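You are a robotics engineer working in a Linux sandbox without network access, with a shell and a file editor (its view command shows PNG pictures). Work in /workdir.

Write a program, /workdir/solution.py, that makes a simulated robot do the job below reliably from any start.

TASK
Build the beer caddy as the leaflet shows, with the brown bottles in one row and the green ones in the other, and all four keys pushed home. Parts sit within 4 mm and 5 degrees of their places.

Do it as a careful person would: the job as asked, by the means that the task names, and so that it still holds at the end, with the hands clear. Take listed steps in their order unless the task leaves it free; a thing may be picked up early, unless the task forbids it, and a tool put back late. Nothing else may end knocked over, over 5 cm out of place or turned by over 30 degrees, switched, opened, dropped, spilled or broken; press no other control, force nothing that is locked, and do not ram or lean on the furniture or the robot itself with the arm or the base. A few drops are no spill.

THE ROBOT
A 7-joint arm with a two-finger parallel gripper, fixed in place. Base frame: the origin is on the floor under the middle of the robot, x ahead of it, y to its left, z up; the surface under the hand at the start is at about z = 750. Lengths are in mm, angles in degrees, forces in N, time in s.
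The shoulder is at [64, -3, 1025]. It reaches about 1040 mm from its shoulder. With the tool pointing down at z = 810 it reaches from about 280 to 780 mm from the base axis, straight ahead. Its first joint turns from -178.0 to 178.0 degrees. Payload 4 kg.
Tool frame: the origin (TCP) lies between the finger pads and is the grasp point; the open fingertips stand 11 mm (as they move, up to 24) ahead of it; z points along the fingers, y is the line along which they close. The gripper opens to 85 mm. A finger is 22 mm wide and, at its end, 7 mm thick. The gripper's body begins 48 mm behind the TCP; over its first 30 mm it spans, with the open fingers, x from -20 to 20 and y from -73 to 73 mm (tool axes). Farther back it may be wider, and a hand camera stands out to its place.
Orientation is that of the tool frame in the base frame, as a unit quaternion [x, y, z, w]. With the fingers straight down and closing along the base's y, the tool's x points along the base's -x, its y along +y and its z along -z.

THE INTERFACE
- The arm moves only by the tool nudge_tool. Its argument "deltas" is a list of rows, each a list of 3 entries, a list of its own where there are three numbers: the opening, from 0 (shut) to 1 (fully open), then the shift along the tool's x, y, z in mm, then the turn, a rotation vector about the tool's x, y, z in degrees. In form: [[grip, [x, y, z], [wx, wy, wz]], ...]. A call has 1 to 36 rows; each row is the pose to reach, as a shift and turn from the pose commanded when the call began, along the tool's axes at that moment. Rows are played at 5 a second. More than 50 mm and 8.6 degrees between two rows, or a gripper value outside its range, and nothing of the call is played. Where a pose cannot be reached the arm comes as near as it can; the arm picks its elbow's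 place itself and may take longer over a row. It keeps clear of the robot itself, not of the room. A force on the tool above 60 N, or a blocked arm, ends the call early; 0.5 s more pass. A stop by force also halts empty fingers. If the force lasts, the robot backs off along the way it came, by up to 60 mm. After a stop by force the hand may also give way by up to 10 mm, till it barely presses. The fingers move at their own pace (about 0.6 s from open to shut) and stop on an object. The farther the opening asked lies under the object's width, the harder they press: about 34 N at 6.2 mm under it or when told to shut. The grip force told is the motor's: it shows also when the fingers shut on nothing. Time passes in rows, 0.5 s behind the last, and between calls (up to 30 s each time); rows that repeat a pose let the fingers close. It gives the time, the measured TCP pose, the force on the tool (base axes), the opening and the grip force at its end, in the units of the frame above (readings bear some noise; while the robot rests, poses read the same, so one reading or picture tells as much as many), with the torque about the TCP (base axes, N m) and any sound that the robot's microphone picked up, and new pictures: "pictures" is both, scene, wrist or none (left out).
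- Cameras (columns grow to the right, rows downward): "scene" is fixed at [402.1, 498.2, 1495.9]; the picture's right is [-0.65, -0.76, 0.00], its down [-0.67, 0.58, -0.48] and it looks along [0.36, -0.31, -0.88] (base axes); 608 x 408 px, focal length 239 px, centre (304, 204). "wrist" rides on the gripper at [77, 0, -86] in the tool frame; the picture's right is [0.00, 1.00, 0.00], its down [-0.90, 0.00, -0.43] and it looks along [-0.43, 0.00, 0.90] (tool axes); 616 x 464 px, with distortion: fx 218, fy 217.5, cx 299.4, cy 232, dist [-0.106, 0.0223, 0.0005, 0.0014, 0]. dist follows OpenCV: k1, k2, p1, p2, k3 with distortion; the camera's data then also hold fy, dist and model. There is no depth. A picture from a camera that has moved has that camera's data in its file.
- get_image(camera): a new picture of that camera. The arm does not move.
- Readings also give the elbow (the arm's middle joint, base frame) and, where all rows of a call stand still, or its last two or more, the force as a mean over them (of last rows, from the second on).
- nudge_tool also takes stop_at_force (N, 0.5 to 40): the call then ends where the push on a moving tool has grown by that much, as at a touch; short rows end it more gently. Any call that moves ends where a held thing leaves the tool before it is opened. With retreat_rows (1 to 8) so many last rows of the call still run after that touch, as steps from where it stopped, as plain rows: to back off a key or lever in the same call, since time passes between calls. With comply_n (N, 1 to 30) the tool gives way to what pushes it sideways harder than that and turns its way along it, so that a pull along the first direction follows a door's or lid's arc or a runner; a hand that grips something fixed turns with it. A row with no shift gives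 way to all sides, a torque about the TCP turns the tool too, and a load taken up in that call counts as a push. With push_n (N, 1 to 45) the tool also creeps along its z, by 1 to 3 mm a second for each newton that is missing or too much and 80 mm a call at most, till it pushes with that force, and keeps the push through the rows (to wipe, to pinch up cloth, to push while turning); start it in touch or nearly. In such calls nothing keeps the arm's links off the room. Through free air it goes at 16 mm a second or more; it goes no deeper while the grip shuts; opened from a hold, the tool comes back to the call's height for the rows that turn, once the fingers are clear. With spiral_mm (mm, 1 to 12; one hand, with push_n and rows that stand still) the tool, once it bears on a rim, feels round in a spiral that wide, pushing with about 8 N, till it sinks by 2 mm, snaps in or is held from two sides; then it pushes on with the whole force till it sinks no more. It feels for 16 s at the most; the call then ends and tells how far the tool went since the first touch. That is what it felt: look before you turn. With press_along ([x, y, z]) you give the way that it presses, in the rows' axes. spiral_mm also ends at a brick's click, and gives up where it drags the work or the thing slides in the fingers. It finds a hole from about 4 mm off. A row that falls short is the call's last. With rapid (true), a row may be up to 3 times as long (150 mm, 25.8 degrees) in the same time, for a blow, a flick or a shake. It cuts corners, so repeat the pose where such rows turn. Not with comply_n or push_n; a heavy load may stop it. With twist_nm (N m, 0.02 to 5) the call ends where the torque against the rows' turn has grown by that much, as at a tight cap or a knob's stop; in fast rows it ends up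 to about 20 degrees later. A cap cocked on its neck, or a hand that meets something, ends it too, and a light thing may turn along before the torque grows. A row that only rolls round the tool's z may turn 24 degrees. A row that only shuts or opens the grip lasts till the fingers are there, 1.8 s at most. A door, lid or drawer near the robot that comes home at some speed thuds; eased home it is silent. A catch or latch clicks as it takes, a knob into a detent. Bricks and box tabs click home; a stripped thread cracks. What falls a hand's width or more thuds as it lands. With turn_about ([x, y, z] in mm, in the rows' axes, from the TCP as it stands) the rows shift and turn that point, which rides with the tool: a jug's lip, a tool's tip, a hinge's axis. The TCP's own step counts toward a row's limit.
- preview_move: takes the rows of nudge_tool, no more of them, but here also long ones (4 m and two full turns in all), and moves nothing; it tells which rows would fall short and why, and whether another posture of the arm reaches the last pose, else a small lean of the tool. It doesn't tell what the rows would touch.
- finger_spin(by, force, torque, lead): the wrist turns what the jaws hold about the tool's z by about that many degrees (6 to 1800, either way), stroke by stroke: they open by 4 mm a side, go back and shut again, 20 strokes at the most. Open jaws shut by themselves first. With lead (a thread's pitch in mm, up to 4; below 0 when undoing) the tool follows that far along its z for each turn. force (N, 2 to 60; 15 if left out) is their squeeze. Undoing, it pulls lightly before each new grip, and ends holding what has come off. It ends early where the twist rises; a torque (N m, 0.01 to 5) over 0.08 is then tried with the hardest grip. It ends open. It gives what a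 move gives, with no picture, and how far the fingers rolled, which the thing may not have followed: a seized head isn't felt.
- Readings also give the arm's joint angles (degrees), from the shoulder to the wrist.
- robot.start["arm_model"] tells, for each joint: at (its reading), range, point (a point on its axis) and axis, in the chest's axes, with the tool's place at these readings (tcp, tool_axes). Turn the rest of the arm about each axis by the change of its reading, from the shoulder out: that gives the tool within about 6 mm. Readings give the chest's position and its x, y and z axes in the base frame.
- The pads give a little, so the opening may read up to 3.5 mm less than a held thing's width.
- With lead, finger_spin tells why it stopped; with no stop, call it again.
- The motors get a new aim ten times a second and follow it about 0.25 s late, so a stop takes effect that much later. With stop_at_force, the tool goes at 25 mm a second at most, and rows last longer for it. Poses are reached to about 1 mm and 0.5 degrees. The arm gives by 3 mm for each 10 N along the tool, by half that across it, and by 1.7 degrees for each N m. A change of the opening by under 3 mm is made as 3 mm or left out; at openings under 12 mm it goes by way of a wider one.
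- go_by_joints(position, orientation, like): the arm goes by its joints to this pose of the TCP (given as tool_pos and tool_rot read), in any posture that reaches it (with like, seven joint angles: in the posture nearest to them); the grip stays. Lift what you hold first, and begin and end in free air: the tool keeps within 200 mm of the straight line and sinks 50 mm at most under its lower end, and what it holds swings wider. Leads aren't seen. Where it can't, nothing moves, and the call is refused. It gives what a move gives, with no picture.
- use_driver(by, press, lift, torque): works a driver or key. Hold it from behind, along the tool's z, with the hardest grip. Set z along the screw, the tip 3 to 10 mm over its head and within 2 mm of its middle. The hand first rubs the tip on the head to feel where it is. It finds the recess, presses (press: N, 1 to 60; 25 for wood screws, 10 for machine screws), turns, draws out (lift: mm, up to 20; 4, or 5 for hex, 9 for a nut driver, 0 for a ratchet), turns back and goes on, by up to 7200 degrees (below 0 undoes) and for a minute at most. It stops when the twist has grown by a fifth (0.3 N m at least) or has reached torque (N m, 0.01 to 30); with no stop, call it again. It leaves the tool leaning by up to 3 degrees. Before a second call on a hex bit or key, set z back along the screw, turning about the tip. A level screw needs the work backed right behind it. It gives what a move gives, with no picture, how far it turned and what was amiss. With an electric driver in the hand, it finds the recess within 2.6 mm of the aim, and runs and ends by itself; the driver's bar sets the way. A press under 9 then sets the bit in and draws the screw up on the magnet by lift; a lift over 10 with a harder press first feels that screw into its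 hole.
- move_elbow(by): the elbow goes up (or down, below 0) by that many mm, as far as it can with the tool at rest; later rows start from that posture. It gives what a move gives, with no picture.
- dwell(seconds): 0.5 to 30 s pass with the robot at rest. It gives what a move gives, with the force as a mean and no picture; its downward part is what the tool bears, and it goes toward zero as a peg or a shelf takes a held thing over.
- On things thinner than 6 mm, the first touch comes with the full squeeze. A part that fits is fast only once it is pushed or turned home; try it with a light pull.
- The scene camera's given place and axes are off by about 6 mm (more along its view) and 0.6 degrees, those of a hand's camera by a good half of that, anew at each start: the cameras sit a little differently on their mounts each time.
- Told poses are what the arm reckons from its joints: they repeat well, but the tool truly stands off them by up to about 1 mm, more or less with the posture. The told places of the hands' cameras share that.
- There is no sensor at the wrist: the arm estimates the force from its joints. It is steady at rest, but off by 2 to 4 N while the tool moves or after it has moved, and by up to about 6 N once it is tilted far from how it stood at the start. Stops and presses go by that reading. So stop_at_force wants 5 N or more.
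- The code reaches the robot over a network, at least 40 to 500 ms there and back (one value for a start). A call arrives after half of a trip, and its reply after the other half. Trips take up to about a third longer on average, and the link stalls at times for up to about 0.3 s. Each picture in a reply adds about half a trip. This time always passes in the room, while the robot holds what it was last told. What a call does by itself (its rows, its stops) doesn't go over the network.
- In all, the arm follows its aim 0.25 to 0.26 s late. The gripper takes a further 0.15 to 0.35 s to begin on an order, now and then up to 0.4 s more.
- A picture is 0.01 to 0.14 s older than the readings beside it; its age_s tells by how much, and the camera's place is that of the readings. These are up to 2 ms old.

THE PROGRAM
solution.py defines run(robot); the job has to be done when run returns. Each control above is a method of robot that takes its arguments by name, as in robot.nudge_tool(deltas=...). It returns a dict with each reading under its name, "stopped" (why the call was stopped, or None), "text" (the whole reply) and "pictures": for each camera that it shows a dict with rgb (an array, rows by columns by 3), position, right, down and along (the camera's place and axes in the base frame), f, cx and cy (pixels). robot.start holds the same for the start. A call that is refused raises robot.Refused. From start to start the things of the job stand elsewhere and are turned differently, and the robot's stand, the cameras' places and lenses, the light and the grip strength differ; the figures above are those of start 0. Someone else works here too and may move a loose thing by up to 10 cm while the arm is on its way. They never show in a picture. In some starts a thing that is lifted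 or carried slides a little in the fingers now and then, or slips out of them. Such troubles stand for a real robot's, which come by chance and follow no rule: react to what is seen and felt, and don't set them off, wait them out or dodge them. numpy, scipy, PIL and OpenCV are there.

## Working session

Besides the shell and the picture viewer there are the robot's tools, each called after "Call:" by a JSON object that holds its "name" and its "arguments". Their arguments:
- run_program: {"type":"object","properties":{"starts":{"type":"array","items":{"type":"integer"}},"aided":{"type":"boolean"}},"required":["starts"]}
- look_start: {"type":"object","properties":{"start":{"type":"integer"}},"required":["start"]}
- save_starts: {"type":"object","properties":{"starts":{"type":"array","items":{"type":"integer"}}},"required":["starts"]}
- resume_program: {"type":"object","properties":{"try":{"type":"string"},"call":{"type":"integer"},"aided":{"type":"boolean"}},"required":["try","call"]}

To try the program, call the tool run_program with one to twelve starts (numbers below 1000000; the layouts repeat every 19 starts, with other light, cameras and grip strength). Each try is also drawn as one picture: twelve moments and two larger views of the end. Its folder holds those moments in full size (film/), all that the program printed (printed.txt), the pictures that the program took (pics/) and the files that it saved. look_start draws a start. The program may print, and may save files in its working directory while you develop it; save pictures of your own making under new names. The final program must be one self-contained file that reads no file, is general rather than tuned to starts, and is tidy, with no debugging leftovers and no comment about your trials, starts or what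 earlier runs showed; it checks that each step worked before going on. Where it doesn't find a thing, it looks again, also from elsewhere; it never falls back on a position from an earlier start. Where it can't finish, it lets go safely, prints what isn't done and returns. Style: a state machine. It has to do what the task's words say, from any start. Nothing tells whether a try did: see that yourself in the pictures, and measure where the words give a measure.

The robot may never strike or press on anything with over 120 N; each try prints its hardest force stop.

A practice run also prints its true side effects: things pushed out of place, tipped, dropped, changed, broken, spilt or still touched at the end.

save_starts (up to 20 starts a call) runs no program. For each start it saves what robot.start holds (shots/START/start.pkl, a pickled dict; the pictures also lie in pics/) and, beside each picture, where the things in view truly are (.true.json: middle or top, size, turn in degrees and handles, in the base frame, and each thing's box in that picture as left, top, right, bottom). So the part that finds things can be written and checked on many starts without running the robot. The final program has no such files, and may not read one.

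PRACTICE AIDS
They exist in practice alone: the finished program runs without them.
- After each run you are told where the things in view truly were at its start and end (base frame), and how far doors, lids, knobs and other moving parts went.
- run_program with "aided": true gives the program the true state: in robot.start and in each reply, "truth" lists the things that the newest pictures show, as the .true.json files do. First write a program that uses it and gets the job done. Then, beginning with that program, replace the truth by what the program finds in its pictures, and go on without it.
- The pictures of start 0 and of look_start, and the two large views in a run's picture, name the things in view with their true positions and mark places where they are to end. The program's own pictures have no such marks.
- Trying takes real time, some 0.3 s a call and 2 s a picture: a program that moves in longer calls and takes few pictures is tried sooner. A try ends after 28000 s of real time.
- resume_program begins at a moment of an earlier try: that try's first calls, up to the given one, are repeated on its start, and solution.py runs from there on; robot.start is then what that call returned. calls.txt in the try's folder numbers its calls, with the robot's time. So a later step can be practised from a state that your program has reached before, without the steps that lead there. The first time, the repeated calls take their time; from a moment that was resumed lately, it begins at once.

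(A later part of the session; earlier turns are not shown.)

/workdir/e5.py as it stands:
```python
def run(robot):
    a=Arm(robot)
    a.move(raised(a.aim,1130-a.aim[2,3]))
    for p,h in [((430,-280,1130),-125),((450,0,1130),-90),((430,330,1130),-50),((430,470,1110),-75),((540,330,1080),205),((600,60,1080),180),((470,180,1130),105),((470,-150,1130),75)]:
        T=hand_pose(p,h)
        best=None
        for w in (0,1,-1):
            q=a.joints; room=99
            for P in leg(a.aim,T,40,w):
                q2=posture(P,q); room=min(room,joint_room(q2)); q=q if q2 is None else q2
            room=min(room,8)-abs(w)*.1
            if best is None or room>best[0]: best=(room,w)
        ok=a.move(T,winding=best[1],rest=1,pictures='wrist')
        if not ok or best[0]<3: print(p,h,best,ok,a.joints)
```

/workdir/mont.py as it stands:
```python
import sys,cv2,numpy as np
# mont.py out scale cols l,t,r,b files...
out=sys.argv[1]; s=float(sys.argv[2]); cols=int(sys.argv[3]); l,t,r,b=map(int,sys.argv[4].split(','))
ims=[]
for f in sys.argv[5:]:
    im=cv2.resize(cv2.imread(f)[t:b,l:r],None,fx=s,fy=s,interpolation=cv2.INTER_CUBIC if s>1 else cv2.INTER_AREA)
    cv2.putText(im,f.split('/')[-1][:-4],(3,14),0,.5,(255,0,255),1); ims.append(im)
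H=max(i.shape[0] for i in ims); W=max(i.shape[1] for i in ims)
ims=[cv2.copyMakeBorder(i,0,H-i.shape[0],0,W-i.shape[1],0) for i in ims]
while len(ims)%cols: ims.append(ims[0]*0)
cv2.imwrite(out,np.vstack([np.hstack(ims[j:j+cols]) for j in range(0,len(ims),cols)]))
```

Call:
{"name": "run_program", "arguments": {"starts": [1,2,3,4,5,6,7,8,9]}}

```text
start 1: the program ran to its end; ended at 25 s after 9 calls; force stops 0; side effects: none; picture: runs/007_start1/film.png
truly, at the start (base frame, mm): caddy floor middle [518.0, -25.0, 763.0], turned -30.0 degrees; caddy end middle [488.0, -414.0, 892.0], turned -85.0 degrees; caddy side middle [480.0, -327.0, 798.0], turned 5.0 degrees; short divider middle [390.0, -201.0, 788.0], turned -85.0 degrees; caddy end middle [484.0, -370.0, 892.0], turned -85.0 degrees; caddy side middle [477.0, -283.0, 798.0], turned 5.0 degrees; short divider middle [549.0, -188.0, 788.0], turned -85.0 degrees; long divider middle [473.0, -239.0, 790.0], turned 5.0 degrees; caddy handle middle [502.0, 276.0, 778.0], turned -1.0 degrees; wedge key middle [573.0, 316.0, 780.0], turned 153.0 degrees; wedge key middle [335.0, 255.0, 772.0], turned 88.0 degrees; wedge key middle [572.0, 163.0, 757.0], turned -53.0 degrees; wedge key middle [621.0, 170.0, 772.0], turned -37.0 degrees; amber ale bottle middle [407.0, 338.0, 853.0], turned -73.0 degrees; amber ale bottle middle [503.0, 345.0, 853.0], turned -91.0 degrees; amber ale bottle middle [639.0, 344.0, 853.0], turned 72.0 degrees
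truly, at the end (base frame, mm): caddy floor middle [518.0, -25.0, 763.0], turned -30.0 degrees; caddy end middle [488.0, -414.0, 892.0], turned -85.0 degrees; caddy side middle [480.0, -327.0, 798.0], turned 5.0 degrees; short divider middle [390.0, -201.0, 788.0], turned -85.0 degrees; caddy end middle [484.0, -370.0, 892.0], turned -85.0 degrees; caddy side middle [477.0, -283.0, 798.0], turned 5.0 degrees; short divider middle [549.0, -188.0, 788.0], turned -85.0 degrees; long divider middle [473.0, -239.0, 790.0], turned 5.0 degrees; caddy handle middle [502.0, 276.0, 778.0], turned -1.0 degrees; wedge key middle [573.0, 316.0, 780.0], turned 153.0 degrees; wedge key middle [335.0, 255.0, 772.0], turned 88.0 degrees; wedge key middle [572.0, 163.0, 757.0], turned -53.0 degrees; wedge key middle [621.0, 170.0, 772.0], turned -37.0 degrees; amber ale bottle middle [407.0, 338.0, 853.0], turned -73.0 degrees; amber ale bottle middle [503.0, 345.0, 853.0], turned -91.0 degrees; amber ale bottle middle [639.0, 344.0, 853.0], turned 72.0 degrees

start 2: the program ran to its end; ended at 26 s after 9 calls; force stops 0; side effects: none; picture: runs/007_start2/film.png
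truly, at the start (base frame, mm): caddy floor middle [513.0, -92.0, 763.0], turned 36.0 degrees; caddy end middle [506.0, -487.0, 892.0], turned -88.0 degrees; caddy side middle [502.0, -399.0, 798.0], turned 2.0 degrees; short divider middle [418.0, -270.0, 788.0], turned -88.0 degrees; caddy end middle [504.0, -443.0, 892.0], turned -88.0 degrees; caddy side middle [501.0, -355.0, 798.0], turned 2.0 degrees; short divider middle [578.0, -265.0, 788.0], turned -88.0 degrees; long divider middle [499.0, -311.0, 790.0], turned 2.0 degrees; caddy handle middle [480.0, 221.0, 778.0], turned 0.0 degrees; wedge key middle [564.0, 116.0, 761.0], turned 20.0 degrees; wedge key middle [398.0, 186.0, 780.0], turned 94.0 degrees; wedge key middle [520.0, 167.0, 782.0], turned -90.0 degrees; wedge key middle [637.0, 116.0, 772.0], turned 5.0 degrees; amber ale bottle middle [375.0, 290.0, 853.0], turned -90.0 degrees; amber ale bottle middle [480.0, 290.0, 853.0], turned -90.0 degrees; amber ale bottle middle [762.0, 296.0, 777.0], turned 84.0 degrees
truly, at the end (base frame, mm): caddy floor middle [513.0, -92.0, 763.0], turned 36.0 degrees; caddy end middle [506.0, -487.0, 892.0], turned -88.0 degrees; caddy side middle [502.0, -399.0, 798.0], turned 2.0 degrees; short divider middle [418.0, -270.0, 788.0], turned -88.0 degrees; caddy end middle [504.0, -443.0, 892.0], turned -88.0 degrees; caddy side middle [501.0, -355.0, 798.0], turned 2.0 degrees; short divider middle [578.0, -265.0, 788.0], turned -88.0 degrees; long divider middle [499.0, -311.0, 790.0], turned 2.0 degrees; caddy handle middle [480.0, 221.0, 778.0], turned 0.0 degrees; wedge key middle [564.0, 116.0, 761.0], turned 20.0 degrees; wedge key middle [398.0, 186.0, 780.0], turned 94.0 degrees; wedge key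 middle [520.0, 167.0, 782.0], turned -90.0 degrees; wedge key middle [637.0, 116.0, 772.0], turned 5.0 degrees; amber ale bottle middle [375.0, 290.0, 853.0], turned -90.0 degrees; amber ale bottle middle [480.0, 290.0, 853.0], turned -90.0 degrees; amber ale bottle middle [762.0, 296.0, 777.0], turned 84.0 degrees

start 3: the program ran to its end; ended at 23 s after 9 calls; force stops 0; side effects: none; picture: runs/007_start3/film.png
truly, at the start (base frame, mm): caddy floor middle [611.0, 6.0, 763.0], turned -172.0 degrees; caddy end middle [563.0, -405.0, 892.0], turned -96.0 degrees; caddy side middle [571.0, -318.0, 798.0], turned -6.0 degrees; short divider middle [505.0, -178.0, 788.0], turned -96.0 degrees; caddy end middle [567.0, -361.0, 892.0], turned -96.0 degrees; caddy side middle [576.0, -274.0, 798.0], turned -6.0 degrees; short divider middle [664.0, -194.0, 788.0], turned -96.0 degrees; long divider middle [580.0, -230.0, 790.0], turned -6.0 degrees; caddy handle middle [580.0, 279.0, 778.0], turned -2.0 degrees; wedge key middle [588.0, 206.0, 780.0], turned -179.0 degrees; wedge key middle [483.0, 160.0, 757.0], turned 117.0 degrees; wedge key middle [659.0, 200.0, 769.0], turned 72.0 degrees; wedge key middle [732.0, 197.0, 780.0], turned -82.0 degrees; amber ale bottle middle [478.0, 352.0, 853.0], turned -92.0 degrees; amber ale bottle middle [604.0, 338.0, 853.0], turned -96.0 degrees; amber ale bottle middle [704.0, 352.0, 853.0], turned -39.0 degrees
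truly, at the end (base frame, mm): caddy floor middle [611.0, 6.0, 763.0], turned -172.0 degrees; caddy end middle [563.0, -405.0, 892.0], turned -96.0 degrees; caddy side middle [571.0, -318.0, 798.0], turned -6.0 degrees; short divider middle [505.0, -178.0, 788.0], turned -96.0 degrees; caddy end middle [567.0, -361.0, 892.0], turned -96.0 degrees; caddy side middle [576.0, -274.0, 798.0], turned -6.0 degrees; short divider middle [664.0, -194.0, 788.0], turned -96.0 degrees; long divider middle [580.0, -230.0, 790.0], turned -6.0 degrees; caddy handle middle [580.0, 279.0, 778.0], turned -2.0 degrees; wedge key middle [588.0, 206.0, 780.0], turned -179.0 degrees; wedge key middle [483.0, 160.0, 757.0], turned 117.0 degrees; wedge key middle [659.0, 200.0, 769.0], turned 72.0 degrees; wedge key middle [732.0, 197.0, 780.0], turned -82.0 degrees; amber ale bottle middle [478.0, 352.0, 853.0], turned -92.0 degrees; amber ale bottle middle [604.0, 338.0, 853.0], turned -96.0 degrees; amber ale bottle middle [704.0, 352.0, 853.0], turned -39.0 degrees
(430, -280, 1130) -125 (np.float64(2.656599562004203), 0) True [-65.   28.1 -51.4  64.   21.9  97.   74.8]

start 4: the program ran to its end; ended at 25 s after 9 calls; force stops 0; side effects: none; picture: runs/007_start4/film.png
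truly, at the start (base frame, mm): caddy floor middle [527.0, -99.0, 763.0], turned 92.0 degrees; caddy end middle [481.0, -526.0, 892.0], turned -88.0 degrees; caddy side middle [479.0, -438.0, 798.0], turned 2.0 degrees; short divider middle [395.0, -308.0, 788.0], turned -88.0 degrees; caddy end middle [480.0, -482.0, 892.0], turned -88.0 degrees; caddy side middle [478.0, -394.0, 798.0], turned 2.0 degrees; short divider middle [555.0, -304.0, 788.0], turned -88.0 degrees; long divider middle [476.0, -350.0, 790.0], turned 2.0 degrees; caddy handle middle [473.0, 183.0, 778.0], turned 0.0 degrees; wedge key middle [353.0, 129.0, 782.0], turned -90.0 degrees; wedge key middle [550.0, 248.0, 780.0], turned -172.0 degrees; wedge key middle [395.0, 103.0, 780.0], turned 107.0 degrees; wedge key middle [659.0, 149.0, 772.0], turned -94.0 degrees; amber ale bottle middle [328.0, 256.0, 853.0], turned 160.0 degrees; amber ale bottle middle [473.0, 252.0, 853.0], turned -90.0 degrees; amber ale bottle middle [551.0, 110.0, 853.0], turned -54.0 degrees
truly, at the end (base frame, mm): caddy floor middle [527.0, -99.0, 763.0], turned 92.0 degrees; caddy end middle [481.0, -526.0, 892.0], turned -88.0 degrees; caddy side middle [479.0, -438.0, 798.0], turned 2.0 degrees; short divider middle [395.0, -308.0, 788.0], turned -88.0 degrees; caddy end middle [480.0, -482.0, 892.0], turned -88.0 degrees; caddy side middle [478.0, -394.0, 798.0], turned 2.0 degrees; short divider middle [555.0, -304.0, 788.0], turned -88.0 degrees; long divider middle [476.0, -350.0, 790.0], turned 2.0 degrees; caddy handle middle [473.0, 183.0, 778.0], turned 0.0 degrees; wedge key middle [353.0, 129.0, 782.0], turned -90.0 degrees; wedge key middle [550.0, 248.0, 780.0], turned -172.0 degrees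; wedge key middle [395.0, 103.0, 780.0], turned 107.0 degrees; wedge key middle [659.0, 149.0, 772.0], turned -94.0 degrees; amber ale bottle middle [328.0, 256.0, 853.0], turned 160.0 degrees; amber ale bottle middle [473.0, 252.0, 853.0], turned -90.0 degrees; amber ale bottle middle [551.0, 110.0, 853.0], turned -54.0 degrees

start 5: the program ran to its end; ended at 25 s after 9 calls; force stops 0; side effects: none; picture: runs/007_start5/film.png
truly, at the start (base frame, mm): caddy floor middle [541.0, -53.0, 763.0], turned -20.0 degrees; caddy end middle [498.0, -483.0, 892.0], turned -89.0 degrees; caddy side middle [497.0, -395.0, 798.0], turned 1.0 degrees; short divider middle [415.0, -264.0, 788.0], turned -89.0 degrees; caddy end middle [498.0, -439.0, 892.0], turned -89.0 degrees; caddy side middle [496.0, -351.0, 798.0], turned 1.0 degrees; short divider middle [575.0, -262.0, 788.0], turned -89.0 degrees; long divider middle [496.0, -307.0, 790.0], turned 1.0 degrees; caddy handle middle [480.0, 221.0, 778.0], turned 0.0 degrees; wedge key middle [556.0, 184.0, 780.0], turned 160.0 degrees; wedge key middle [481.0, 164.0, 780.0], turned 73.0 degrees; wedge key middle [281.0, 210.0, 761.0], turned 100.0 degrees; wedge key middle [669.0, 144.0, 772.0], turned 124.0 degrees; amber ale bottle middle [324.0, 297.0, 853.0], turned 171.0 degrees; amber ale bottle middle [455.0, 300.0, 853.0], turned 56.0 degrees; amber ale bottle middle [566.0, 286.0, 853.0], turned 95.0 degrees
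truly, at the end (base frame, mm): caddy floor middle [541.0, -53.0, 763.0], turned -20.0 degrees; caddy end middle [498.0, -483.0, 892.0], turned -89.0 degrees; caddy side middle [497.0, -395.0, 798.0], turned 1.0 degrees; short divider middle [415.0, -264.0, 788.0], turned -89.0 degrees; caddy end middle [498.0, -439.0, 892.0], turned -89.0 degrees; caddy side middle [496.0, -351.0, 798.0], turned 1.0 degrees; short divider middle [575.0, -262.0, 788.0], turned -89.0 degrees; long divider middle [496.0, -307.0, 790.0], turned 1.0 degrees; caddy handle middle [480.0, 221.0, 778.0], turned 0.0 degrees; wedge key middle [556.0, 184.0, 780.0], turned 160.0 degrees; wedge key middle [481.0, 164.0, 780.0], turned 73.0 degrees; wedge key middle [281.0, 210.0, 761.0], turned 100.0 degrees; wedge key middle [669.0, 144.0, 772.0], turned 124.0 degrees; amber ale bottle middle [324.0, 297.0, 853.0], turned 171.0 degrees; amber ale bottle middle [455.0, 300.0, 853.0], turned 56.0 degrees; amber ale bottle middle [566.0, 286.0, 853.0], turned 95.0 degrees
(430, -280, 1130) -125 (np.float64(-1.8184912451633863), 0) True [-60.2  25.4 -40.2  64.1  16.1  95.6  79.6]

start 6: the program ran to its end; ended at 30 s after 9 calls; force stops 0; side effects: none; picture: runs/007_start6/film.png
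truly, at the start (base frame, mm): caddy floor middle [416.0, -146.0, 763.0], turned 29.0 degrees; caddy end middle [506.0, -536.0, 892.0], turned -89.0 degrees; caddy side middle [504.0, -448.0, 798.0], turned 1.0 degrees; short divider middle [421.0, -318.0, 788.0], turned -89.0 degrees; caddy end middle [505.0, -492.0, 892.0], turned -89.0 degrees; caddy side middle [503.0, -404.0, 798.0], turned 1.0 degrees; short divider middle [581.0, -314.0, 788.0], turned -89.0 degrees; long divider middle [502.0, -360.0, 790.0], turned 1.0 degrees; caddy handle middle [480.0, 171.0, 778.0], turned 0.0 degrees; wedge key middle [351.0, 84.0, 772.0], turned 0.0 degrees; wedge key middle [426.0, 247.0, 780.0], turned 154.0 degrees; wedge key middle [469.0, 91.0, 780.0], turned -31.0 degrees; wedge key middle [662.0, 175.0, 772.0], turned 98.0 degrees; amber ale bottle middle [375.0, 240.0, 853.0], turned -90.0 degrees; amber ale bottle middle [480.0, 240.0, 853.0], turned -90.0 degrees; amber ale bottle middle [615.0, 239.0, 853.0], turned 176.0 degrees
truly, at the end (base frame, mm): caddy floor middle [416.0, -146.0, 763.0], turned 29.0 degrees; caddy end middle [506.0, -536.0, 892.0], turned -89.0 degrees; caddy side middle [504.0, -448.0, 798.0], turned 1.0 degrees; short divider middle [421.0, -318.0, 788.0], turned -89.0 degrees; caddy end middle [505.0, -492.0, 892.0], turned -89.0 degrees; caddy side middle [503.0, -404.0, 798.0], turned 1.0 degrees; short divider middle [581.0, -314.0, 788.0], turned -89.0 degrees; long divider middle [502.0, -360.0, 790.0], turned 1.0 degrees; caddy handle middle [480.0, 171.0, 778.0], turned 0.0 degrees; wedge key middle [351.0, 84.0, 772.0], turned 0.0 degrees; wedge key middle [426.0, 247.0, 780.0], turned 154.0 degrees; wedge key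 middle [469.0, 91.0, 780.0], turned -31.0 degrees; wedge key middle [662.0, 175.0, 772.0], turned 98.0 degrees; amber ale bottle middle [375.0, 240.0, 853.0], turned -90.0 degrees; amber ale bottle middle [480.0, 240.0, 853.0], turned -90.0 degrees; amber ale bottle middle [615.0, 239.0, 853.0], turned 176.0 degrees

start 7: the program ran to its end; ended at 27 s after 9 calls; force stops 0; side effects: none; picture: runs/007_start7/film.png
truly, at the start (base frame, mm): caddy floor middle [591.0, -41.0, 763.0], turned 17.0 degrees; caddy end middle [517.0, -470.0, 892.0], turned -91.0 degrees; caddy side middle [519.0, -382.0, 798.0], turned -1.0 degrees; short divider middle [442.0, -248.0, 788.0], turned -91.0 degrees; caddy end middle [518.0, -426.0, 892.0], turned -91.0 degrees; caddy side middle [520.0, -338.0, 798.0], turned -1.0 degrees; short divider middle [602.0, -251.0, 788.0], turned -91.0 degrees; long divider middle [521.0, -294.0, 790.0], turned -1.0 degrees; caddy handle middle [530.0, 221.0, 778.0], turned 0.0 degrees; wedge key middle [361.0, 299.0, 772.0], turned -136.0 degrees; wedge key middle [373.0, 107.0, 757.0], turned 77.0 degrees; wedge key middle [605.0, 131.0, 762.0], turned 57.0 degrees; wedge key middle [708.0, 169.0, 772.0], turned -81.0 degrees; amber ale bottle middle [425.0, 290.0, 853.0], turned -90.0 degrees; amber ale bottle middle [450.0, 156.0, 853.0], turned -142.0 degrees; amber ale bottle middle [635.0, 290.0, 853.0], turned -90.0 degrees
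truly, at the end (base frame, mm): caddy floor middle [591.0, -41.0, 763.0], turned 17.0 degrees; caddy end middle [517.0, -470.0, 892.0], turned -91.0 degrees; caddy side middle [519.0, -382.0, 798.0], turned -1.0 degrees; short divider middle [442.0, -248.0, 788.0], turned -91.0 degrees; caddy end middle [518.0, -426.0, 892.0], turned -91.0 degrees; caddy side middle [520.0, -338.0, 798.0], turned -1.0 degrees; short divider middle [602.0, -251.0, 788.0], turned -91.0 degrees; long divider middle [521.0, -294.0, 790.0], turned -1.0 degrees; caddy handle middle [530.0, 221.0, 778.0], turned 0.0 degrees; wedge key middle [361.0, 299.0, 772.0], turned -136.0 degrees; wedge key middle [373.0, 107.0, 757.0], turned 77.0 degrees; wedge key middle [605.0, 131.0, 762.0], turned 57.0 degrees; wedge key middle [708.0, 169.0, 772.0], turned -81.0 degrees; amber ale bottle middle [425.0, 290.0, 853.0], turned -90.0 degrees; amber ale bottle middle [450.0, 156.0, 853.0], turned -142.0 degrees; amber ale bottle middle [635.0, 290.0, 853.0], turned -90.0 degrees

start 8: the program ran to its end; ended at 27 s after 9 calls; force stops 0; side effects: none; picture: runs/007_start8/film.png
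truly, at the start (base frame, mm): caddy floor middle [537.0, -16.0, 763.0], turned 177.0 degrees; caddy end middle [489.0, -462.0, 892.0], turned -95.0 degrees; caddy side middle [497.0, -374.0, 798.0], turned -5.0 degrees; short divider middle [430.0, -235.0, 788.0], turned -95.0 degrees; caddy end middle [493.0, -418.0, 892.0], turned -95.0 degrees; caddy side middle [502.0, -330.0, 798.0], turned -5.0 degrees; short divider middle [589.0, -250.0, 788.0], turned -95.0 degrees; long divider middle [506.0, -287.0, 790.0], turned -5.0 degrees; caddy handle middle [480.0, 221.0, 778.0], turned 0.0 degrees; wedge key middle [598.0, 132.0, 762.0], turned -90.0 degrees; wedge key middle [564.0, 158.0, 769.0], turned -74.0 degrees; wedge key middle [281.0, 128.0, 757.0], turned 22.0 degrees; wedge key middle [649.0, 117.0, 772.0], turned -50.0 degrees; amber ale bottle middle [336.0, 297.0, 853.0], turned -79.0 degrees; amber ale bottle middle [489.0, 302.0, 853.0], turned 103.0 degrees; amber ale bottle middle [585.0, 290.0, 853.0], turned -90.0 degrees
truly, at the end (base frame, mm): caddy floor middle [537.0, -16.0, 763.0], turned 177.0 degrees; caddy end middle [489.0, -462.0, 892.0], turned -95.0 degrees; caddy side middle [497.0, -374.0, 798.0], turned -5.0 degrees; short divider middle [430.0, -235.0, 788.0], turned -95.0 degrees; caddy end middle [493.0, -418.0, 892.0], turned -95.0 degrees; caddy side middle [502.0, -330.0, 798.0], turned -5.0 degrees; short divider middle [589.0, -250.0, 788.0], turned -95.0 degrees; long divider middle [506.0, -287.0, 790.0], turned -5.0 degrees; caddy handle middle [480.0, 221.0, 778.0], turned 0.0 degrees; wedge key middle [598.0, 132.0, 762.0], turned -90.0 degrees; wedge key middle [564.0, 158.0, 769.0], turned -74.0 degrees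; wedge key middle [281.0, 128.0, 757.0], turned 22.0 degrees; wedge key middle [649.0, 117.0, 772.0], turned -50.0 degrees; amber ale bottle middle [336.0, 297.0, 853.0], turned -79.0 degrees; amber ale bottle middle [489.0, 302.0, 853.0], turned 103.0 degrees; amber ale bottle middle [585.0, 290.0, 853.0], turned -90.0 degrees

start 9: the program ran to its end; ended at 26 s after 9 calls; force stops 0; side effects: none; picture: runs/007_start9/film.png
truly, at the start (base frame, mm): caddy floor middle [519.0, 65.0, 763.0], turned 152.0 degrees; caddy end middle [496.0, -386.0, 892.0], turned -89.0 degrees; caddy side middle [494.0, -298.0, 798.0], turned 1.0 degrees; short divider middle [411.0, -168.0, 788.0], turned -89.0 degrees; caddy end middle [495.0, -342.0, 892.0], turned -89.0 degrees; caddy side middle [493.0, -254.0, 798.0], turned 1.0 degrees; short divider middle [571.0, -164.0, 788.0], turned -89.0 degrees; long divider middle [492.0, -210.0, 790.0], turned 1.0 degrees; caddy handle middle [479.0, 315.0, 778.0], turned 0.0 degrees; wedge key middle [517.0, 239.0, 782.0], turned -139.0 degrees; wedge key middle [554.0, 247.0, 780.0], turned 1.0 degrees; wedge key middle [652.0, 394.0, 772.0], turned -54.0 degrees; wedge key middle [690.0, 316.0, 772.0], turned 49.0 degrees; amber ale bottle middle [351.0, 395.0, 853.0], turned 100.0 degrees; amber ale bottle middle [461.0, 392.0, 853.0], turned -154.0 degrees; amber ale bottle middle [585.0, 383.0, 853.0], turned -90.0 degrees
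truly, at the end (base frame, mm): caddy floor middle [519.0, 65.0, 763.0], turned 152.0 degrees; caddy end middle [496.0, -386.0, 892.0], turned -89.0 degrees; caddy side middle [494.0, -298.0, 798.0], turned 1.0 degrees; short divider middle [411.0, -168.0, 788.0], turned -89.0 degrees; caddy end middle [495.0, -342.0, 892.0], turned -89.0 degrees; caddy side middle [493.0, -254.0, 798.0], turned 1.0 degrees; short divider middle [571.0, -164.0, 788.0], turned -89.0 degrees; long divider middle [492.0, -210.0, 790.0], turned 1.0 degrees; caddy handle middle [479.0, 315.0, 778.0], turned 0.0 degrees; wedge key middle [517.0, 239.0, 782.0], turned -139.0 degrees; wedge key middle [554.0, 247.0, 780.0], turned 1.0 degrees; wedge key middle [652.0, 394.0, 772.0], turned -54.0 degrees; wedge key middle [690.0, 316.0, 772.0], turned 49.0 degrees; amber ale bottle middle [351.0, 395.0, 853.0], turned 100.0 degrees; amber ale bottle middle [461.0, 392.0, 853.0], turned -154.0 degrees; amber ale bottle middle [585.0, 383.0, 853.0], turned -90.0 degrees
```

Call:
{"name": "run_program", "arguments": {"starts": [10,11,12,13,14,15,16,17,18,0]}}

```text
start 10: the program ran to its end; ended at 28 s after 9 calls; force stops 0; side effects: none; picture: runs/008_start10/film.png
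truly, at the start (base frame, mm): caddy floor middle [372.0, -136.0, 763.0], turned 3.0 degrees; caddy end middle [408.0, -520.0, 892.0], turned -103.0 degrees; caddy side middle [428.0, -434.0, 798.0], turned -13.0 degrees; short divider middle [379.0, -288.0, 788.0], turned -103.0 degrees; caddy end middle [418.0, -477.0, 892.0], turned -103.0 degrees; caddy side middle [438.0, -391.0, 798.0], turned -13.0 degrees; short divider middle [535.0, -323.0, 788.0], turned -103.0 degrees; long divider middle [447.0, -348.0, 790.0], turned -13.0 degrees; caddy handle middle [430.0, 171.0, 778.0], turned 0.0 degrees; wedge key middle [429.0, 97.0, 780.0], turned 158.0 degrees; wedge key middle [257.0, 244.0, 772.0], turned 3.0 degrees; wedge key middle [507.0, 129.0, 780.0], turned 129.0 degrees; wedge key middle [628.0, 131.0, 772.0], turned -153.0 degrees; amber ale bottle middle [325.0, 240.0, 853.0], turned -90.0 degrees; amber ale bottle middle [430.0, 240.0, 853.0], turned -90.0 degrees; amber ale bottle middle [555.0, 235.0, 853.0], turned -94.0 degrees
truly, at the end (base frame, mm): caddy floor middle [372.0, -136.0, 763.0], turned 3.0 degrees; caddy end middle [408.0, -520.0, 892.0], turned -103.0 degrees; caddy side middle [428.0, -434.0, 798.0], turned -13.0 degrees; short divider middle [379.0, -288.0, 788.0], turned -103.0 degrees; caddy end middle [418.0, -477.0, 892.0], turned -103.0 degrees; caddy side middle [438.0, -391.0, 798.0], turned -13.0 degrees; short divider middle [535.0, -323.0, 788.0], turned -103.0 degrees; long divider middle [447.0, -348.0, 790.0], turned -13.0 degrees; caddy handle middle [430.0, 171.0, 778.0], turned 0.0 degrees; wedge key middle [429.0, 97.0, 780.0], turned 158.0 degrees; wedge key middle [257.0, 244.0, 772.0], turned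 3.0 degrees; wedge key middle [507.0, 129.0, 780.0], turned 129.0 degrees; wedge key middle [628.0, 131.0, 772.0], turned -153.0 degrees; amber ale bottle middle [325.0, 240.0, 853.0], turned -90.0 degrees; amber ale bottle middle [430.0, 240.0, 853.0], turned -90.0 degrees; amber ale bottle middle [555.0, 235.0, 853.0], turned -94.0 degrees

start 11: the program ran to its end; ended at 24 s after 9 calls; force stops 0; side effects: none; picture: runs/008_start11/film.png
truly, at the start (base frame, mm): caddy floor middle [490.0, -80.0, 763.0], turned 5.0 degrees; caddy end middle [501.0, -520.0, 892.0], turned -87.0 degrees; caddy side middle [496.0, -432.0, 798.0], turned 3.0 degrees; short divider middle [409.0, -304.0, 788.0], turned -87.0 degrees; caddy end middle [499.0, -476.0, 892.0], turned -87.0 degrees; caddy side middle [494.0, -388.0, 798.0], turned 3.0 degrees; short divider middle [569.0, -295.0, 788.0], turned -87.0 degrees; long divider middle [492.0, -344.0, 790.0], turned 3.0 degrees; caddy handle middle [480.0, 171.0, 778.0], turned 0.0 degrees; wedge key middle [280.0, 254.0, 757.0], turned -20.0 degrees; wedge key middle [440.0, 117.0, 782.0], turned -90.0 degrees; wedge key middle [313.0, 158.0, 772.0], turned 91.0 degrees; wedge key middle [668.0, 184.0, 772.0], turned -152.0 degrees; amber ale bottle middle [560.0, 99.0, 853.0], turned 47.0 degrees; amber ale bottle middle [464.0, 239.0, 853.0], turned 127.0 degrees; amber ale bottle middle [585.0, 240.0, 853.0], turned -90.0 degrees
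truly, at the end (base frame, mm): caddy floor middle [490.0, -80.0, 763.0], turned 5.0 degrees; caddy end middle [501.0, -520.0, 892.0], turned -87.0 degrees; caddy side middle [496.0, -432.0, 798.0], turned 3.0 degrees; short divider middle [409.0, -304.0, 788.0], turned -87.0 degrees; caddy end middle [499.0, -476.0, 892.0], turned -87.0 degrees; caddy side middle [494.0, -388.0, 798.0], turned 3.0 degrees; short divider middle [569.0, -295.0, 788.0], turned -87.0 degrees; long divider middle [492.0, -344.0, 790.0], turned 3.0 degrees; caddy handle middle [480.0, 171.0, 778.0], turned 0.0 degrees; wedge key middle [280.0, 254.0, 757.0], turned -20.0 degrees; wedge key middle [440.0, 117.0, 782.0], turned -90.0 degrees; wedge key middle [313.0, 158.0, 772.0], turned 91.0 degrees; wedge key middle [668.0, 184.0, 772.0], turned -152.0 degrees; amber ale bottle middle [560.0, 99.0, 853.0], turned 47.0 degrees; amber ale bottle middle [464.0, 239.0, 853.0], turned 127.0 degrees; amber ale bottle middle [585.0, 240.0, 853.0], turned -90.0 degrees

start 12: the program ran to its end; ended at 24 s after 9 calls; force stops 0; side effects: none; picture: runs/008_start12/film.png
truly, at the start (base frame, mm): caddy floor middle [575.0, -36.0, 763.0], turned 1.0 degrees; caddy end middle [515.0, -487.0, 892.0], turned -90.0 degrees; caddy side middle [515.0, -399.0, 798.0], turned 0.0 degrees; short divider middle [435.0, -267.0, 788.0], turned -90.0 degrees; caddy end middle [515.0, -443.0, 892.0], turned -90.0 degrees; caddy side middle [515.0, -355.0, 798.0], turned 0.0 degrees; short divider middle [595.0, -267.0, 788.0], turned -90.0 degrees; long divider middle [515.0, -311.0, 790.0], turned 0.0 degrees; caddy handle middle [512.0, 226.0, 778.0], turned -5.0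 degrees; wedge key middle [505.0, 173.0, 780.0], turned -122.0 degrees; wedge key middle [417.0, 114.0, 757.0], turned 44.0 degrees; wedge key middle [604.0, 179.0, 780.0], turned -62.0 degrees; wedge key middle [747.0, 141.0, 772.0], turned 140.0 degrees; amber ale bottle middle [397.0, 299.0, 853.0], turned 28.0 degrees; amber ale bottle middle [517.0, 295.0, 853.0], turned -95.0 degrees; amber ale bottle middle [634.0, 281.0, 853.0], turned -35.0 degrees
truly, at the end (base frame, mm): caddy floor middle [575.0, -36.0, 763.0], turned 1.0 degrees; caddy end middle [515.0, -487.0, 892.0], turned -90.0 degrees; caddy side middle [515.0, -399.0, 798.0], turned 0.0 degrees; short divider middle [435.0, -267.0, 788.0], turned -90.0 degrees; caddy end middle [515.0, -443.0, 892.0], turned -90.0 degrees; caddy side middle [515.0, -355.0, 798.0], turned 0.0 degrees; short divider middle [595.0, -267.0, 788.0], turned -90.0 degrees; long divider middle [515.0, -311.0, 790.0], turned 0.0 degrees; caddy handle middle [512.0, 226.0, 778.0], turned -5.0 degrees; wedge key middle [505.0, 173.0, 780.0], turned -122.0 degrees; wedge key middle [417.0, 114.0, 757.0], turned 44.0 degrees; wedge key middle [604.0, 179.0, 780.0], turned -62.0 degrees; wedge key middle [747.0, 141.0, 772.0], turned 140.0 degrees; amber ale bottle middle [397.0, 299.0, 853.0], turned 28.0 degrees; amber ale bottle middle [517.0, 295.0, 853.0], turned -95.0 degrees; amber ale bottle middle [634.0, 281.0, 853.0], turned -35.0 degrees

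start 13: the program ran to its end; ended at 26 s after 9 calls; force stops 0; side effects: none; picture: runs/008_start13/film.png
truly, at the start (base frame, mm): caddy floor middle [552.0, 48.0, 763.0], turned 15.0 degrees; caddy end middle [544.0, -333.0, 892.0], turned -85.0 degrees; caddy side middle [536.0, -246.0, 798.0], turned 5.0 degrees; short divider middle [446.0, -121.0, 788.0], turned -85.0 degrees; caddy end middle [540.0, -289.0, 892.0], turned -85.0 degrees; caddy side middle [533.0, -202.0, 798.0], turned 5.0 degrees; short divider middle [605.0, -107.0, 788.0], turned -85.0 degrees; long divider middle [529.0, -158.0, 790.0], turned 5.0 degrees; caddy handle middle [527.0, 359.0, 778.0], turned -5.0 degrees; wedge key middle [498.0, 293.0, 782.0], turned -128.0 degrees; wedge key middle [360.0, 441.0, 772.0], turned -80.0 degrees; wedge key middle [352.0, 316.0, 763.0], turned -9.0 degrees; wedge key middle [747.0, 288.0, 772.0], turned -14.0 degrees; amber ale bottle middle [418.0, 453.0, 853.0], turned -15.0 degrees; amber ale bottle middle [532.0, 428.0, 853.0], turned -95.0 degrees; amber ale bottle middle [622.0, 430.0, 853.0], turned 126.0 degrees
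truly, at the end (base frame, mm): caddy floor middle [552.0, 48.0, 763.0], turned 15.0 degrees; caddy end middle [544.0, -333.0, 892.0], turned -85.0 degrees; caddy side middle [536.0, -246.0, 798.0], turned 5.0 degrees; short divider middle [446.0, -121.0, 788.0], turned -85.0 degrees; caddy end middle [540.0, -289.0, 892.0], turned -85.0 degrees; caddy side middle [533.0, -202.0, 798.0], turned 5.0 degrees; short divider middle [605.0, -107.0, 788.0], turned -85.0 degrees; long divider middle [529.0, -158.0, 790.0], turned 5.0 degrees; caddy handle middle [527.0, 359.0, 778.0], turned -5.0 degrees; wedge key middle [498.0, 293.0, 782.0], turned -128.0 degrees; wedge key middle [360.0, 441.0, 772.0], turned -80.0 degrees; wedge key middle [352.0, 316.0, 763.0], turned -9.0 degrees; wedge key middle [747.0, 288.0, 772.0], turned -14.0 degrees; amber ale bottle middle [418.0, 453.0, 853.0], turned -15.0 degrees; amber ale bottle middle [532.0, 428.0, 853.0], turned -95.0 degrees; amber ale bottle middle [622.0, 430.0, 853.0], turned 126.0 degrees

start 14: the program ran to its end; ended at 23 s after 9 calls; force stops 0; side effects: none; picture: runs/008_start14/film.png
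truly, at the start (base frame, mm): caddy floor middle [548.0, 17.0, 763.0], turned 92.0 degrees; caddy end middle [566.0, -422.0, 892.0], turned -85.0 degrees; caddy side middle [559.0, -334.0, 798.0], turned 5.0 degrees; short divider middle [469.0, -209.0, 788.0], turned -85.0 degrees; caddy end middle [562.0, -378.0, 892.0], turned -85.0 degrees; caddy side middle [555.0, -290.0, 798.0], turned 5.0 degrees; short divider middle [628.0, -196.0, 788.0], turned -85.0 degrees; long divider middle [552.0, -247.0, 790.0], turned 5.0 degrees; caddy handle middle [530.0, 271.0, 778.0], turned 0.0 degrees; wedge key middle [400.0, 175.0, 762.0], turned 6.0 degrees; wedge key middle [451.0, 200.0, 780.0], turned -137.0 degrees; wedge key middle [532.0, 208.0, 780.0], turned -170.0 degrees; wedge key middle [717.0, 221.0, 757.0], turned -22.0 degrees; amber ale bottle middle [385.0, 355.0, 853.0], turned 81.0 degrees; amber ale bottle middle [530.0, 340.0, 853.0], turned -90.0 degrees; amber ale bottle middle [635.0, 340.0, 853.0], turned -90.0 degrees
truly, at the end (base frame, mm): caddy floor middle [548.0, 17.0, 763.0], turned 92.0 degrees; caddy end middle [566.0, -422.0, 892.0], turned -85.0 degrees; caddy side middle [559.0, -334.0, 798.0], turned 5.0 degrees; short divider middle [469.0, -209.0, 788.0], turned -85.0 degrees; caddy end middle [562.0, -378.0, 892.0], turned -85.0 degrees; caddy side middle [555.0, -290.0, 798.0], turned 5.0 degrees; short divider middle [628.0, -196.0, 788.0], turned -85.0 degrees; long divider middle [552.0, -247.0, 790.0], turned 5.0 degrees; caddy handle middle [530.0, 271.0, 778.0], turned 0.0 degrees; wedge key middle [400.0, 175.0, 762.0], turned 6.0 degrees; wedge key middle [451.0, 200.0, 780.0], turned -137.0 degrees; wedge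 key middle [532.0, 208.0, 780.0], turned -170.0 degrees; wedge key middle [717.0, 221.0, 757.0], turned -22.0 degrees; amber ale bottle middle [385.0, 355.0, 853.0], turned 81.0 degrees; amber ale bottle middle [530.0, 340.0, 853.0], turned -90.0 degrees; amber ale bottle middle [635.0, 340.0, 853.0], turned -90.0 degrees

start 15: the program ran to its end; ended at 23 s after 9 calls; force stops 0; side effects: none; picture: runs/008_start15/film.png
truly, at the start (base frame, mm): caddy floor middle [473.0, 92.0, 763.0], turned 165.0 degrees; caddy end middle [480.0, -380.0, 892.0], turned -90.0 degrees; caddy side middle [480.0, -292.0, 798.0], turned 0.0 degrees; short divider middle [400.0, -160.0, 788.0], turned -90.0 degrees; caddy end middle [480.0, -336.0, 892.0], turned -90.0 degrees; caddy side middle [480.0, -248.0, 798.0], turned 0.0 degrees; short divider middle [560.0, -160.0, 788.0], turned -90.0 degrees; long divider middle [480.0, -204.0, 790.0], turned 0.0 degrees; caddy handle middle [465.0, 330.0, 778.0], turned -3.0 degrees; wedge key middle [315.0, 204.0, 757.0], turned -59.0 degrees; wedge key middle [429.0, 243.0, 772.0], turned 80.0 degrees; wedge key middle [387.0, 257.0, 780.0], turned -26.0 degrees; wedge key middle [644.0, 219.0, 772.0], turned 54.0 degrees; amber ale bottle middle [375.0, 394.0, 853.0], turned -108.0 degrees; amber ale bottle middle [469.0, 399.0, 853.0], turned -93.0 degrees; amber ale bottle middle [546.0, 390.0, 853.0], turned -157.0 degrees
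truly, at the end (base frame, mm): caddy floor middle [473.0, 92.0, 763.0], turned 165.0 degrees; caddy end middle [480.0, -380.0, 892.0], turned -90.0 degrees; caddy side middle [480.0, -292.0, 798.0], turned 0.0 degrees; short divider middle [400.0, -160.0, 788.0], turned -90.0 degrees; caddy end middle [480.0, -336.0, 892.0], turned -90.0 degrees; caddy side middle [480.0, -248.0, 798.0], turned 0.0 degrees; short divider middle [560.0, -160.0, 788.0], turned -90.0 degrees; long divider middle [480.0, -204.0, 790.0], turned 0.0 degrees; caddy handle middle [465.0, 330.0, 778.0], turned -3.0 degrees; wedge key middle [315.0, 204.0, 757.0], turned -59.0 degrees; wedge key middle [429.0, 243.0, 772.0], turned 80.0 degrees; wedge key middle [387.0, 257.0, 780.0], turned -26.0 degrees; wedge key middle [644.0, 219.0, 772.0], turned 54.0 degrees; amber ale bottle middle [375.0, 394.0, 853.0], turned -108.0 degrees; amber ale bottle middle [469.0, 399.0, 853.0], turned -93.0 degrees; amber ale bottle middle [546.0, 390.0, 853.0], turned -157.0 degrees

start 16: the program ran to its end; ended at 26 s after 9 calls; force stops 0; side effects: none; picture: runs/008_start16/film.png
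truly, at the start (base frame, mm): caddy floor middle [606.0, -30.0, 763.0], turned 24.0 degrees; caddy end middle [611.0, -452.0, 892.0], turned -85.0 degrees; caddy side middle [604.0, -365.0, 798.0], turned 5.0 degrees; short divider middle [513.0, -240.0, 788.0], turned -85.0 degrees; caddy end middle [607.0, -409.0, 892.0], turned -85.0 degrees; caddy side middle [600.0, -321.0, 798.0], turned 5.0 degrees; short divider middle [672.0, -226.0, 788.0], turned -85.0 degrees; long divider middle [596.0, -277.0, 790.0], turned 5.0 degrees; caddy handle middle [580.0, 230.0, 778.0], turned -3.0 degrees; wedge key middle [392.0, 172.0, 757.0], turned 17.0 degrees; wedge key middle [535.0, 156.0, 782.0], turned 117.0 degrees; wedge key middle [584.0, 192.0, 780.0], turned 172.0 degrees; wedge key middle [722.0, 126.0, 772.0], turned 90.0 degrees; amber ale bottle middle [478.0, 304.0, 853.0], turned -93.0 degrees; amber ale bottle middle [618.0, 285.0, 853.0], turned -1.0 degrees; amber ale bottle middle [688.0, 293.0, 853.0], turned -93.0 degrees
truly, at the end (base frame, mm): caddy floor middle [606.0, -30.0, 763.0], turned 24.0 degrees; caddy end middle [611.0, -452.0, 892.0], turned -85.0 degrees; caddy side middle [604.0, -365.0, 798.0], turned 5.0 degrees; short divider middle [513.0, -240.0, 788.0], turned -85.0 degrees; caddy end middle [607.0, -409.0, 892.0], turned -85.0 degrees; caddy side middle [600.0, -321.0, 798.0], turned 5.0 degrees; short divider middle [672.0, -226.0, 788.0], turned -85.0 degrees; long divider middle [596.0, -277.0, 790.0], turned 5.0 degrees; caddy handle middle [580.0, 230.0, 778.0], turned -3.0 degrees; wedge key middle [392.0, 172.0, 757.0], turned 17.0 degrees; wedge key middle [535.0, 156.0, 782.0], turned 117.0 degrees; wedge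 key middle [584.0, 192.0, 780.0], turned 172.0 degrees; wedge key middle [722.0, 126.0, 772.0], turned 90.0 degrees; amber ale bottle middle [478.0, 304.0, 853.0], turned -93.0 degrees; amber ale bottle middle [618.0, 285.0, 853.0], turned -1.0 degrees; amber ale bottle middle [688.0, 293.0, 853.0], turned -93.0 degrees

start 17: the program ran to its end; ended at 24 s after 9 calls; force stops 0; side effects: none; picture: runs/008_start17/film.png
truly, at the start (base frame, mm): caddy floor middle [465.0, -90.0, 763.0], turned -1.0 degrees; caddy end middle [561.0, -534.0, 892.0], turned -85.0 degrees; caddy side middle [553.0, -447.0, 798.0], turned 5.0 degrees; short divider middle [461.0, -323.0, 788.0], turned -85.0 degrees; caddy end middle [557.0, -491.0, 892.0], turned -85.0 degrees; caddy side middle [549.0, -403.0, 798.0], turned 5.0 degrees; short divider middle [620.0, -308.0, 788.0], turned -85.0 degrees; long divider middle [545.0, -359.0, 790.0], turned 5.0 degrees; caddy handle middle [535.0, 181.0, 778.0], turned 1.0 degrees; wedge key middle [417.0, 124.0, 782.0], turned -89.0 degrees; wedge key middle [376.0, 252.0, 780.0], turned 26.0 degrees; wedge key middle [514.0, 102.0, 780.0], turned -35.0 degrees; wedge key middle [660.0, 71.0, 772.0], turned -169.0 degrees; amber ale bottle middle [429.0, 247.0, 853.0], turned -89.0 degrees; amber ale bottle middle [534.0, 250.0, 853.0], turned -89.0 degrees; amber ale bottle middle [639.0, 252.0, 853.0], turned -89.0 degrees
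truly, at the end (base frame, mm): caddy floor middle [465.0, -90.0, 763.0], turned -1.0 degrees; caddy end middle [561.0, -534.0, 892.0], turned -85.0 degrees; caddy side middle [553.0, -447.0, 798.0], turned 5.0 degrees; short divider middle [461.0, -323.0, 788.0], turned -85.0 degrees; caddy end middle [557.0, -491.0, 892.0], turned -85.0 degrees; caddy side middle [549.0, -403.0, 798.0], turned 5.0 degrees; short divider middle [620.0, -308.0, 788.0], turned -85.0 degrees; long divider middle [545.0, -359.0, 790.0], turned 5.0 degrees; caddy handle middle [535.0, 181.0, 778.0], turned 1.0 degrees; wedge key middle [417.0, 124.0, 782.0], turned -89.0 degrees; wedge key middle [376.0, 252.0, 780.0], turned 26.0 degrees; wedge key middle [514.0, 102.0, 780.0], turned -35.0 degrees; wedge key middle [660.0, 71.0, 772.0], turned -169.0 degrees; amber ale bottle middle [429.0, 247.0, 853.0], turned -89.0 degrees; amber ale bottle middle [534.0, 250.0, 853.0], turned -89.0 degrees; amber ale bottle middle [639.0, 252.0, 853.0], turned -89.0 degrees

start 18: the program ran to its end; ended at 23 s after 9 calls; force stops 0; side effects: none; picture: runs/008_start18/film.png
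truly, at the start (base frame, mm): caddy floor middle [635.0, 54.0, 763.0], turned 81.0 degrees; caddy end middle [561.0, -381.0, 892.0], turned -92.0 degrees; caddy side middle [564.0, -293.0, 798.0], turned -2.0 degrees; short divider middle [488.0, -159.0, 788.0], turned -92.0 degrees; caddy end middle [562.0, -337.0, 892.0], turned -92.0 degrees; caddy side middle [565.0, -249.0, 798.0], turned -2.0 degrees; short divider middle [648.0, -164.0, 788.0], turned -92.0 degrees; long divider middle [567.0, -205.0, 790.0], turned -2.0 degrees; caddy handle middle [589.0, 316.0, 778.0], turned -4.0 degrees; wedge key middle [592.0, 198.0, 757.0], turned -91.0 degrees; wedge key middle [516.0, 195.0, 761.0], turned -7.0 degrees; wedge key middle [407.0, 308.0, 772.0], turned -171.0 degrees; wedge key middle [791.0, 362.0, 772.0], turned 24.0 degrees; amber ale bottle middle [508.0, 377.0, 853.0], turned 171.0 degrees; amber ale bottle middle [624.0, 381.0, 853.0], turned -94.0 degrees; amber ale bottle middle [698.0, 378.0, 853.0], turned -94.0 degrees
truly, at the end (base frame, mm): caddy floor middle [635.0, 54.0, 763.0], turned 81.0 degrees; caddy end middle [561.0, -381.0, 892.0], turned -92.0 degrees; caddy side middle [564.0, -293.0, 798.0], turned -2.0 degrees; short divider middle [488.0, -159.0, 788.0], turned -92.0 degrees; caddy end middle [562.0, -337.0, 892.0], turned -92.0 degrees; caddy side middle [565.0, -249.0, 798.0], turned -2.0 degrees; short divider middle [648.0, -164.0, 788.0], turned -92.0 degrees; long divider middle [567.0, -205.0, 790.0], turned -2.0 degrees; caddy handle middle [589.0, 316.0, 778.0], turned -4.0 degrees; wedge key middle [592.0, 198.0, 757.0], turned -91.0 degrees; wedge key middle [516.0, 195.0, 761.0], turned -7.0 degrees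; wedge key middle [407.0, 308.0, 772.0], turned -171.0 degrees; wedge key middle [791.0, 362.0, 772.0], turned 24.0 degrees; amber ale bottle middle [508.0, 377.0, 853.0], turned 171.0 degrees; amber ale bottle middle [624.0, 381.0, 853.0], turned -94.0 degrees; amber ale bottle middle [698.0, 378.0, 853.0], turned -94.0 degrees

start 0: the program ran to its end; ended at 23 s after 9 calls; force stops 0; side effects: none; picture: runs/008_start0/film.png
truly, at the start (base frame, mm): caddy floor middle [512.0, 131.0, 763.0], turned 25.0 degrees; caddy end middle [528.0, -338.0, 892.0], turned -95.0 degrees; caddy side middle [536.0, -250.0, 798.0], turned -5.0 degrees; short divider middle [468.0, -111.0, 788.0], turned -95.0 degrees; caddy end middle [532.0, -294.0, 892.0], turned -95.0 degrees; caddy side middle [540.0, -206.0, 798.0], turned -5.0 degrees; short divider middle [627.0, -125.0, 788.0], turned -95.0 degrees; long divider middle [544.0, -162.0, 790.0], turned -5.0 degrees; caddy handle middle [528.0, 377.0, 778.0], turned 1.0 degrees; wedge key middle [545.0, 341.0, 780.0], turned 67.0 degrees; wedge key middle [439.0, 284.0, 772.0], turned -126.0 degrees; wedge key middle [448.0, 329.0, 780.0], turned 47.0 degrees; wedge key middle [717.0, 402.0, 772.0], turned -33.0 degrees; amber ale bottle middle [447.0, 447.0, 853.0], turned -144.0 degrees; amber ale bottle middle [527.0, 446.0, 853.0], turned -89.0 degrees; amber ale bottle middle [632.0, 448.0, 853.0], turned -89.0 degrees
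truly, at the end (base frame, mm): caddy floor middle [512.0, 131.0, 763.0], turned 25.0 degrees; caddy end middle [528.0, -338.0, 892.0], turned -95.0 degrees; caddy side middle [536.0, -250.0, 798.0], turned -5.0 degrees; short divider middle [468.0, -111.0, 788.0], turned -95.0 degrees; caddy end middle [532.0, -294.0, 892.0], turned -95.0 degrees; caddy side middle [540.0, -206.0, 798.0], turned -5.0 degrees; short divider middle [627.0, -125.0, 788.0], turned -95.0 degrees; long divider middle [544.0, -162.0, 790.0], turned -5.0 degrees; caddy handle middle [528.0, 377.0, 778.0], turned 1.0 degrees; wedge key middle [545.0, 341.0, 780.0], turned 67.0 degrees; wedge key middle [439.0, 284.0, 772.0], turned -126.0 degrees; wedge key middle [448.0, 329.0, 780.0], turned 47.0 degrees; wedge key middle [717.0, 402.0, 772.0], turned -33.0 degrees; amber ale bottle middle [447.0, 447.0, 853.0], turned -144.0 degrees; amber ale bottle middle [527.0, 446.0, 853.0], turned -89.0 degrees; amber ale bottle middle [632.0, 448.0, 853.0], turned -89.0 degrees
```

```bash
cd /workdir && mkdir -p sv && for k in $(seq 0 18); do d=$(ls -d runs/00[78]_start$k); ln -sfn ../$d/pics sv/$k; done; ls sv/1/
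python3 mont.py v/a.png 0.62 5 0,0,616,464 $(for k in $(seq 0 18); do echo sv/$k/004_wrist.png; done)
```

```text
000_scene.json
000_scene.png
000_wrist.json
000_wrist.png
002_wrist.json
002_wrist.png
004_wrist.json
004_wrist.png
005_wrist.json
005_wrist.png
007_wrist.json
007_wrist.png
008_wrist.json
008_wrist.png
010_wrist.json
010_wrist.png
011_wrist.json
011_wrist.png
013_wrist.json
013_wrist.png[ WARN:0@0.062] global loadsave.cpp:275 findDecoder imread_('sv/5/004_wrist.png'): can't open/read file: check file path/integrity
Traceback (most recent call last):
  File "/workdir/mont.py", line 6, in <module>
    im=cv2.resize(cv2.imread(f)[t:b,l:r],None,fx=s,fy=s,interpolation=cv2.INTER_CUBIC if s>1 else cv2.INTER_AREA)
                  ~~~~~~~~~~~~~^^^^^^^^^
TypeError: 'NoneType' object is not subscriptable
```

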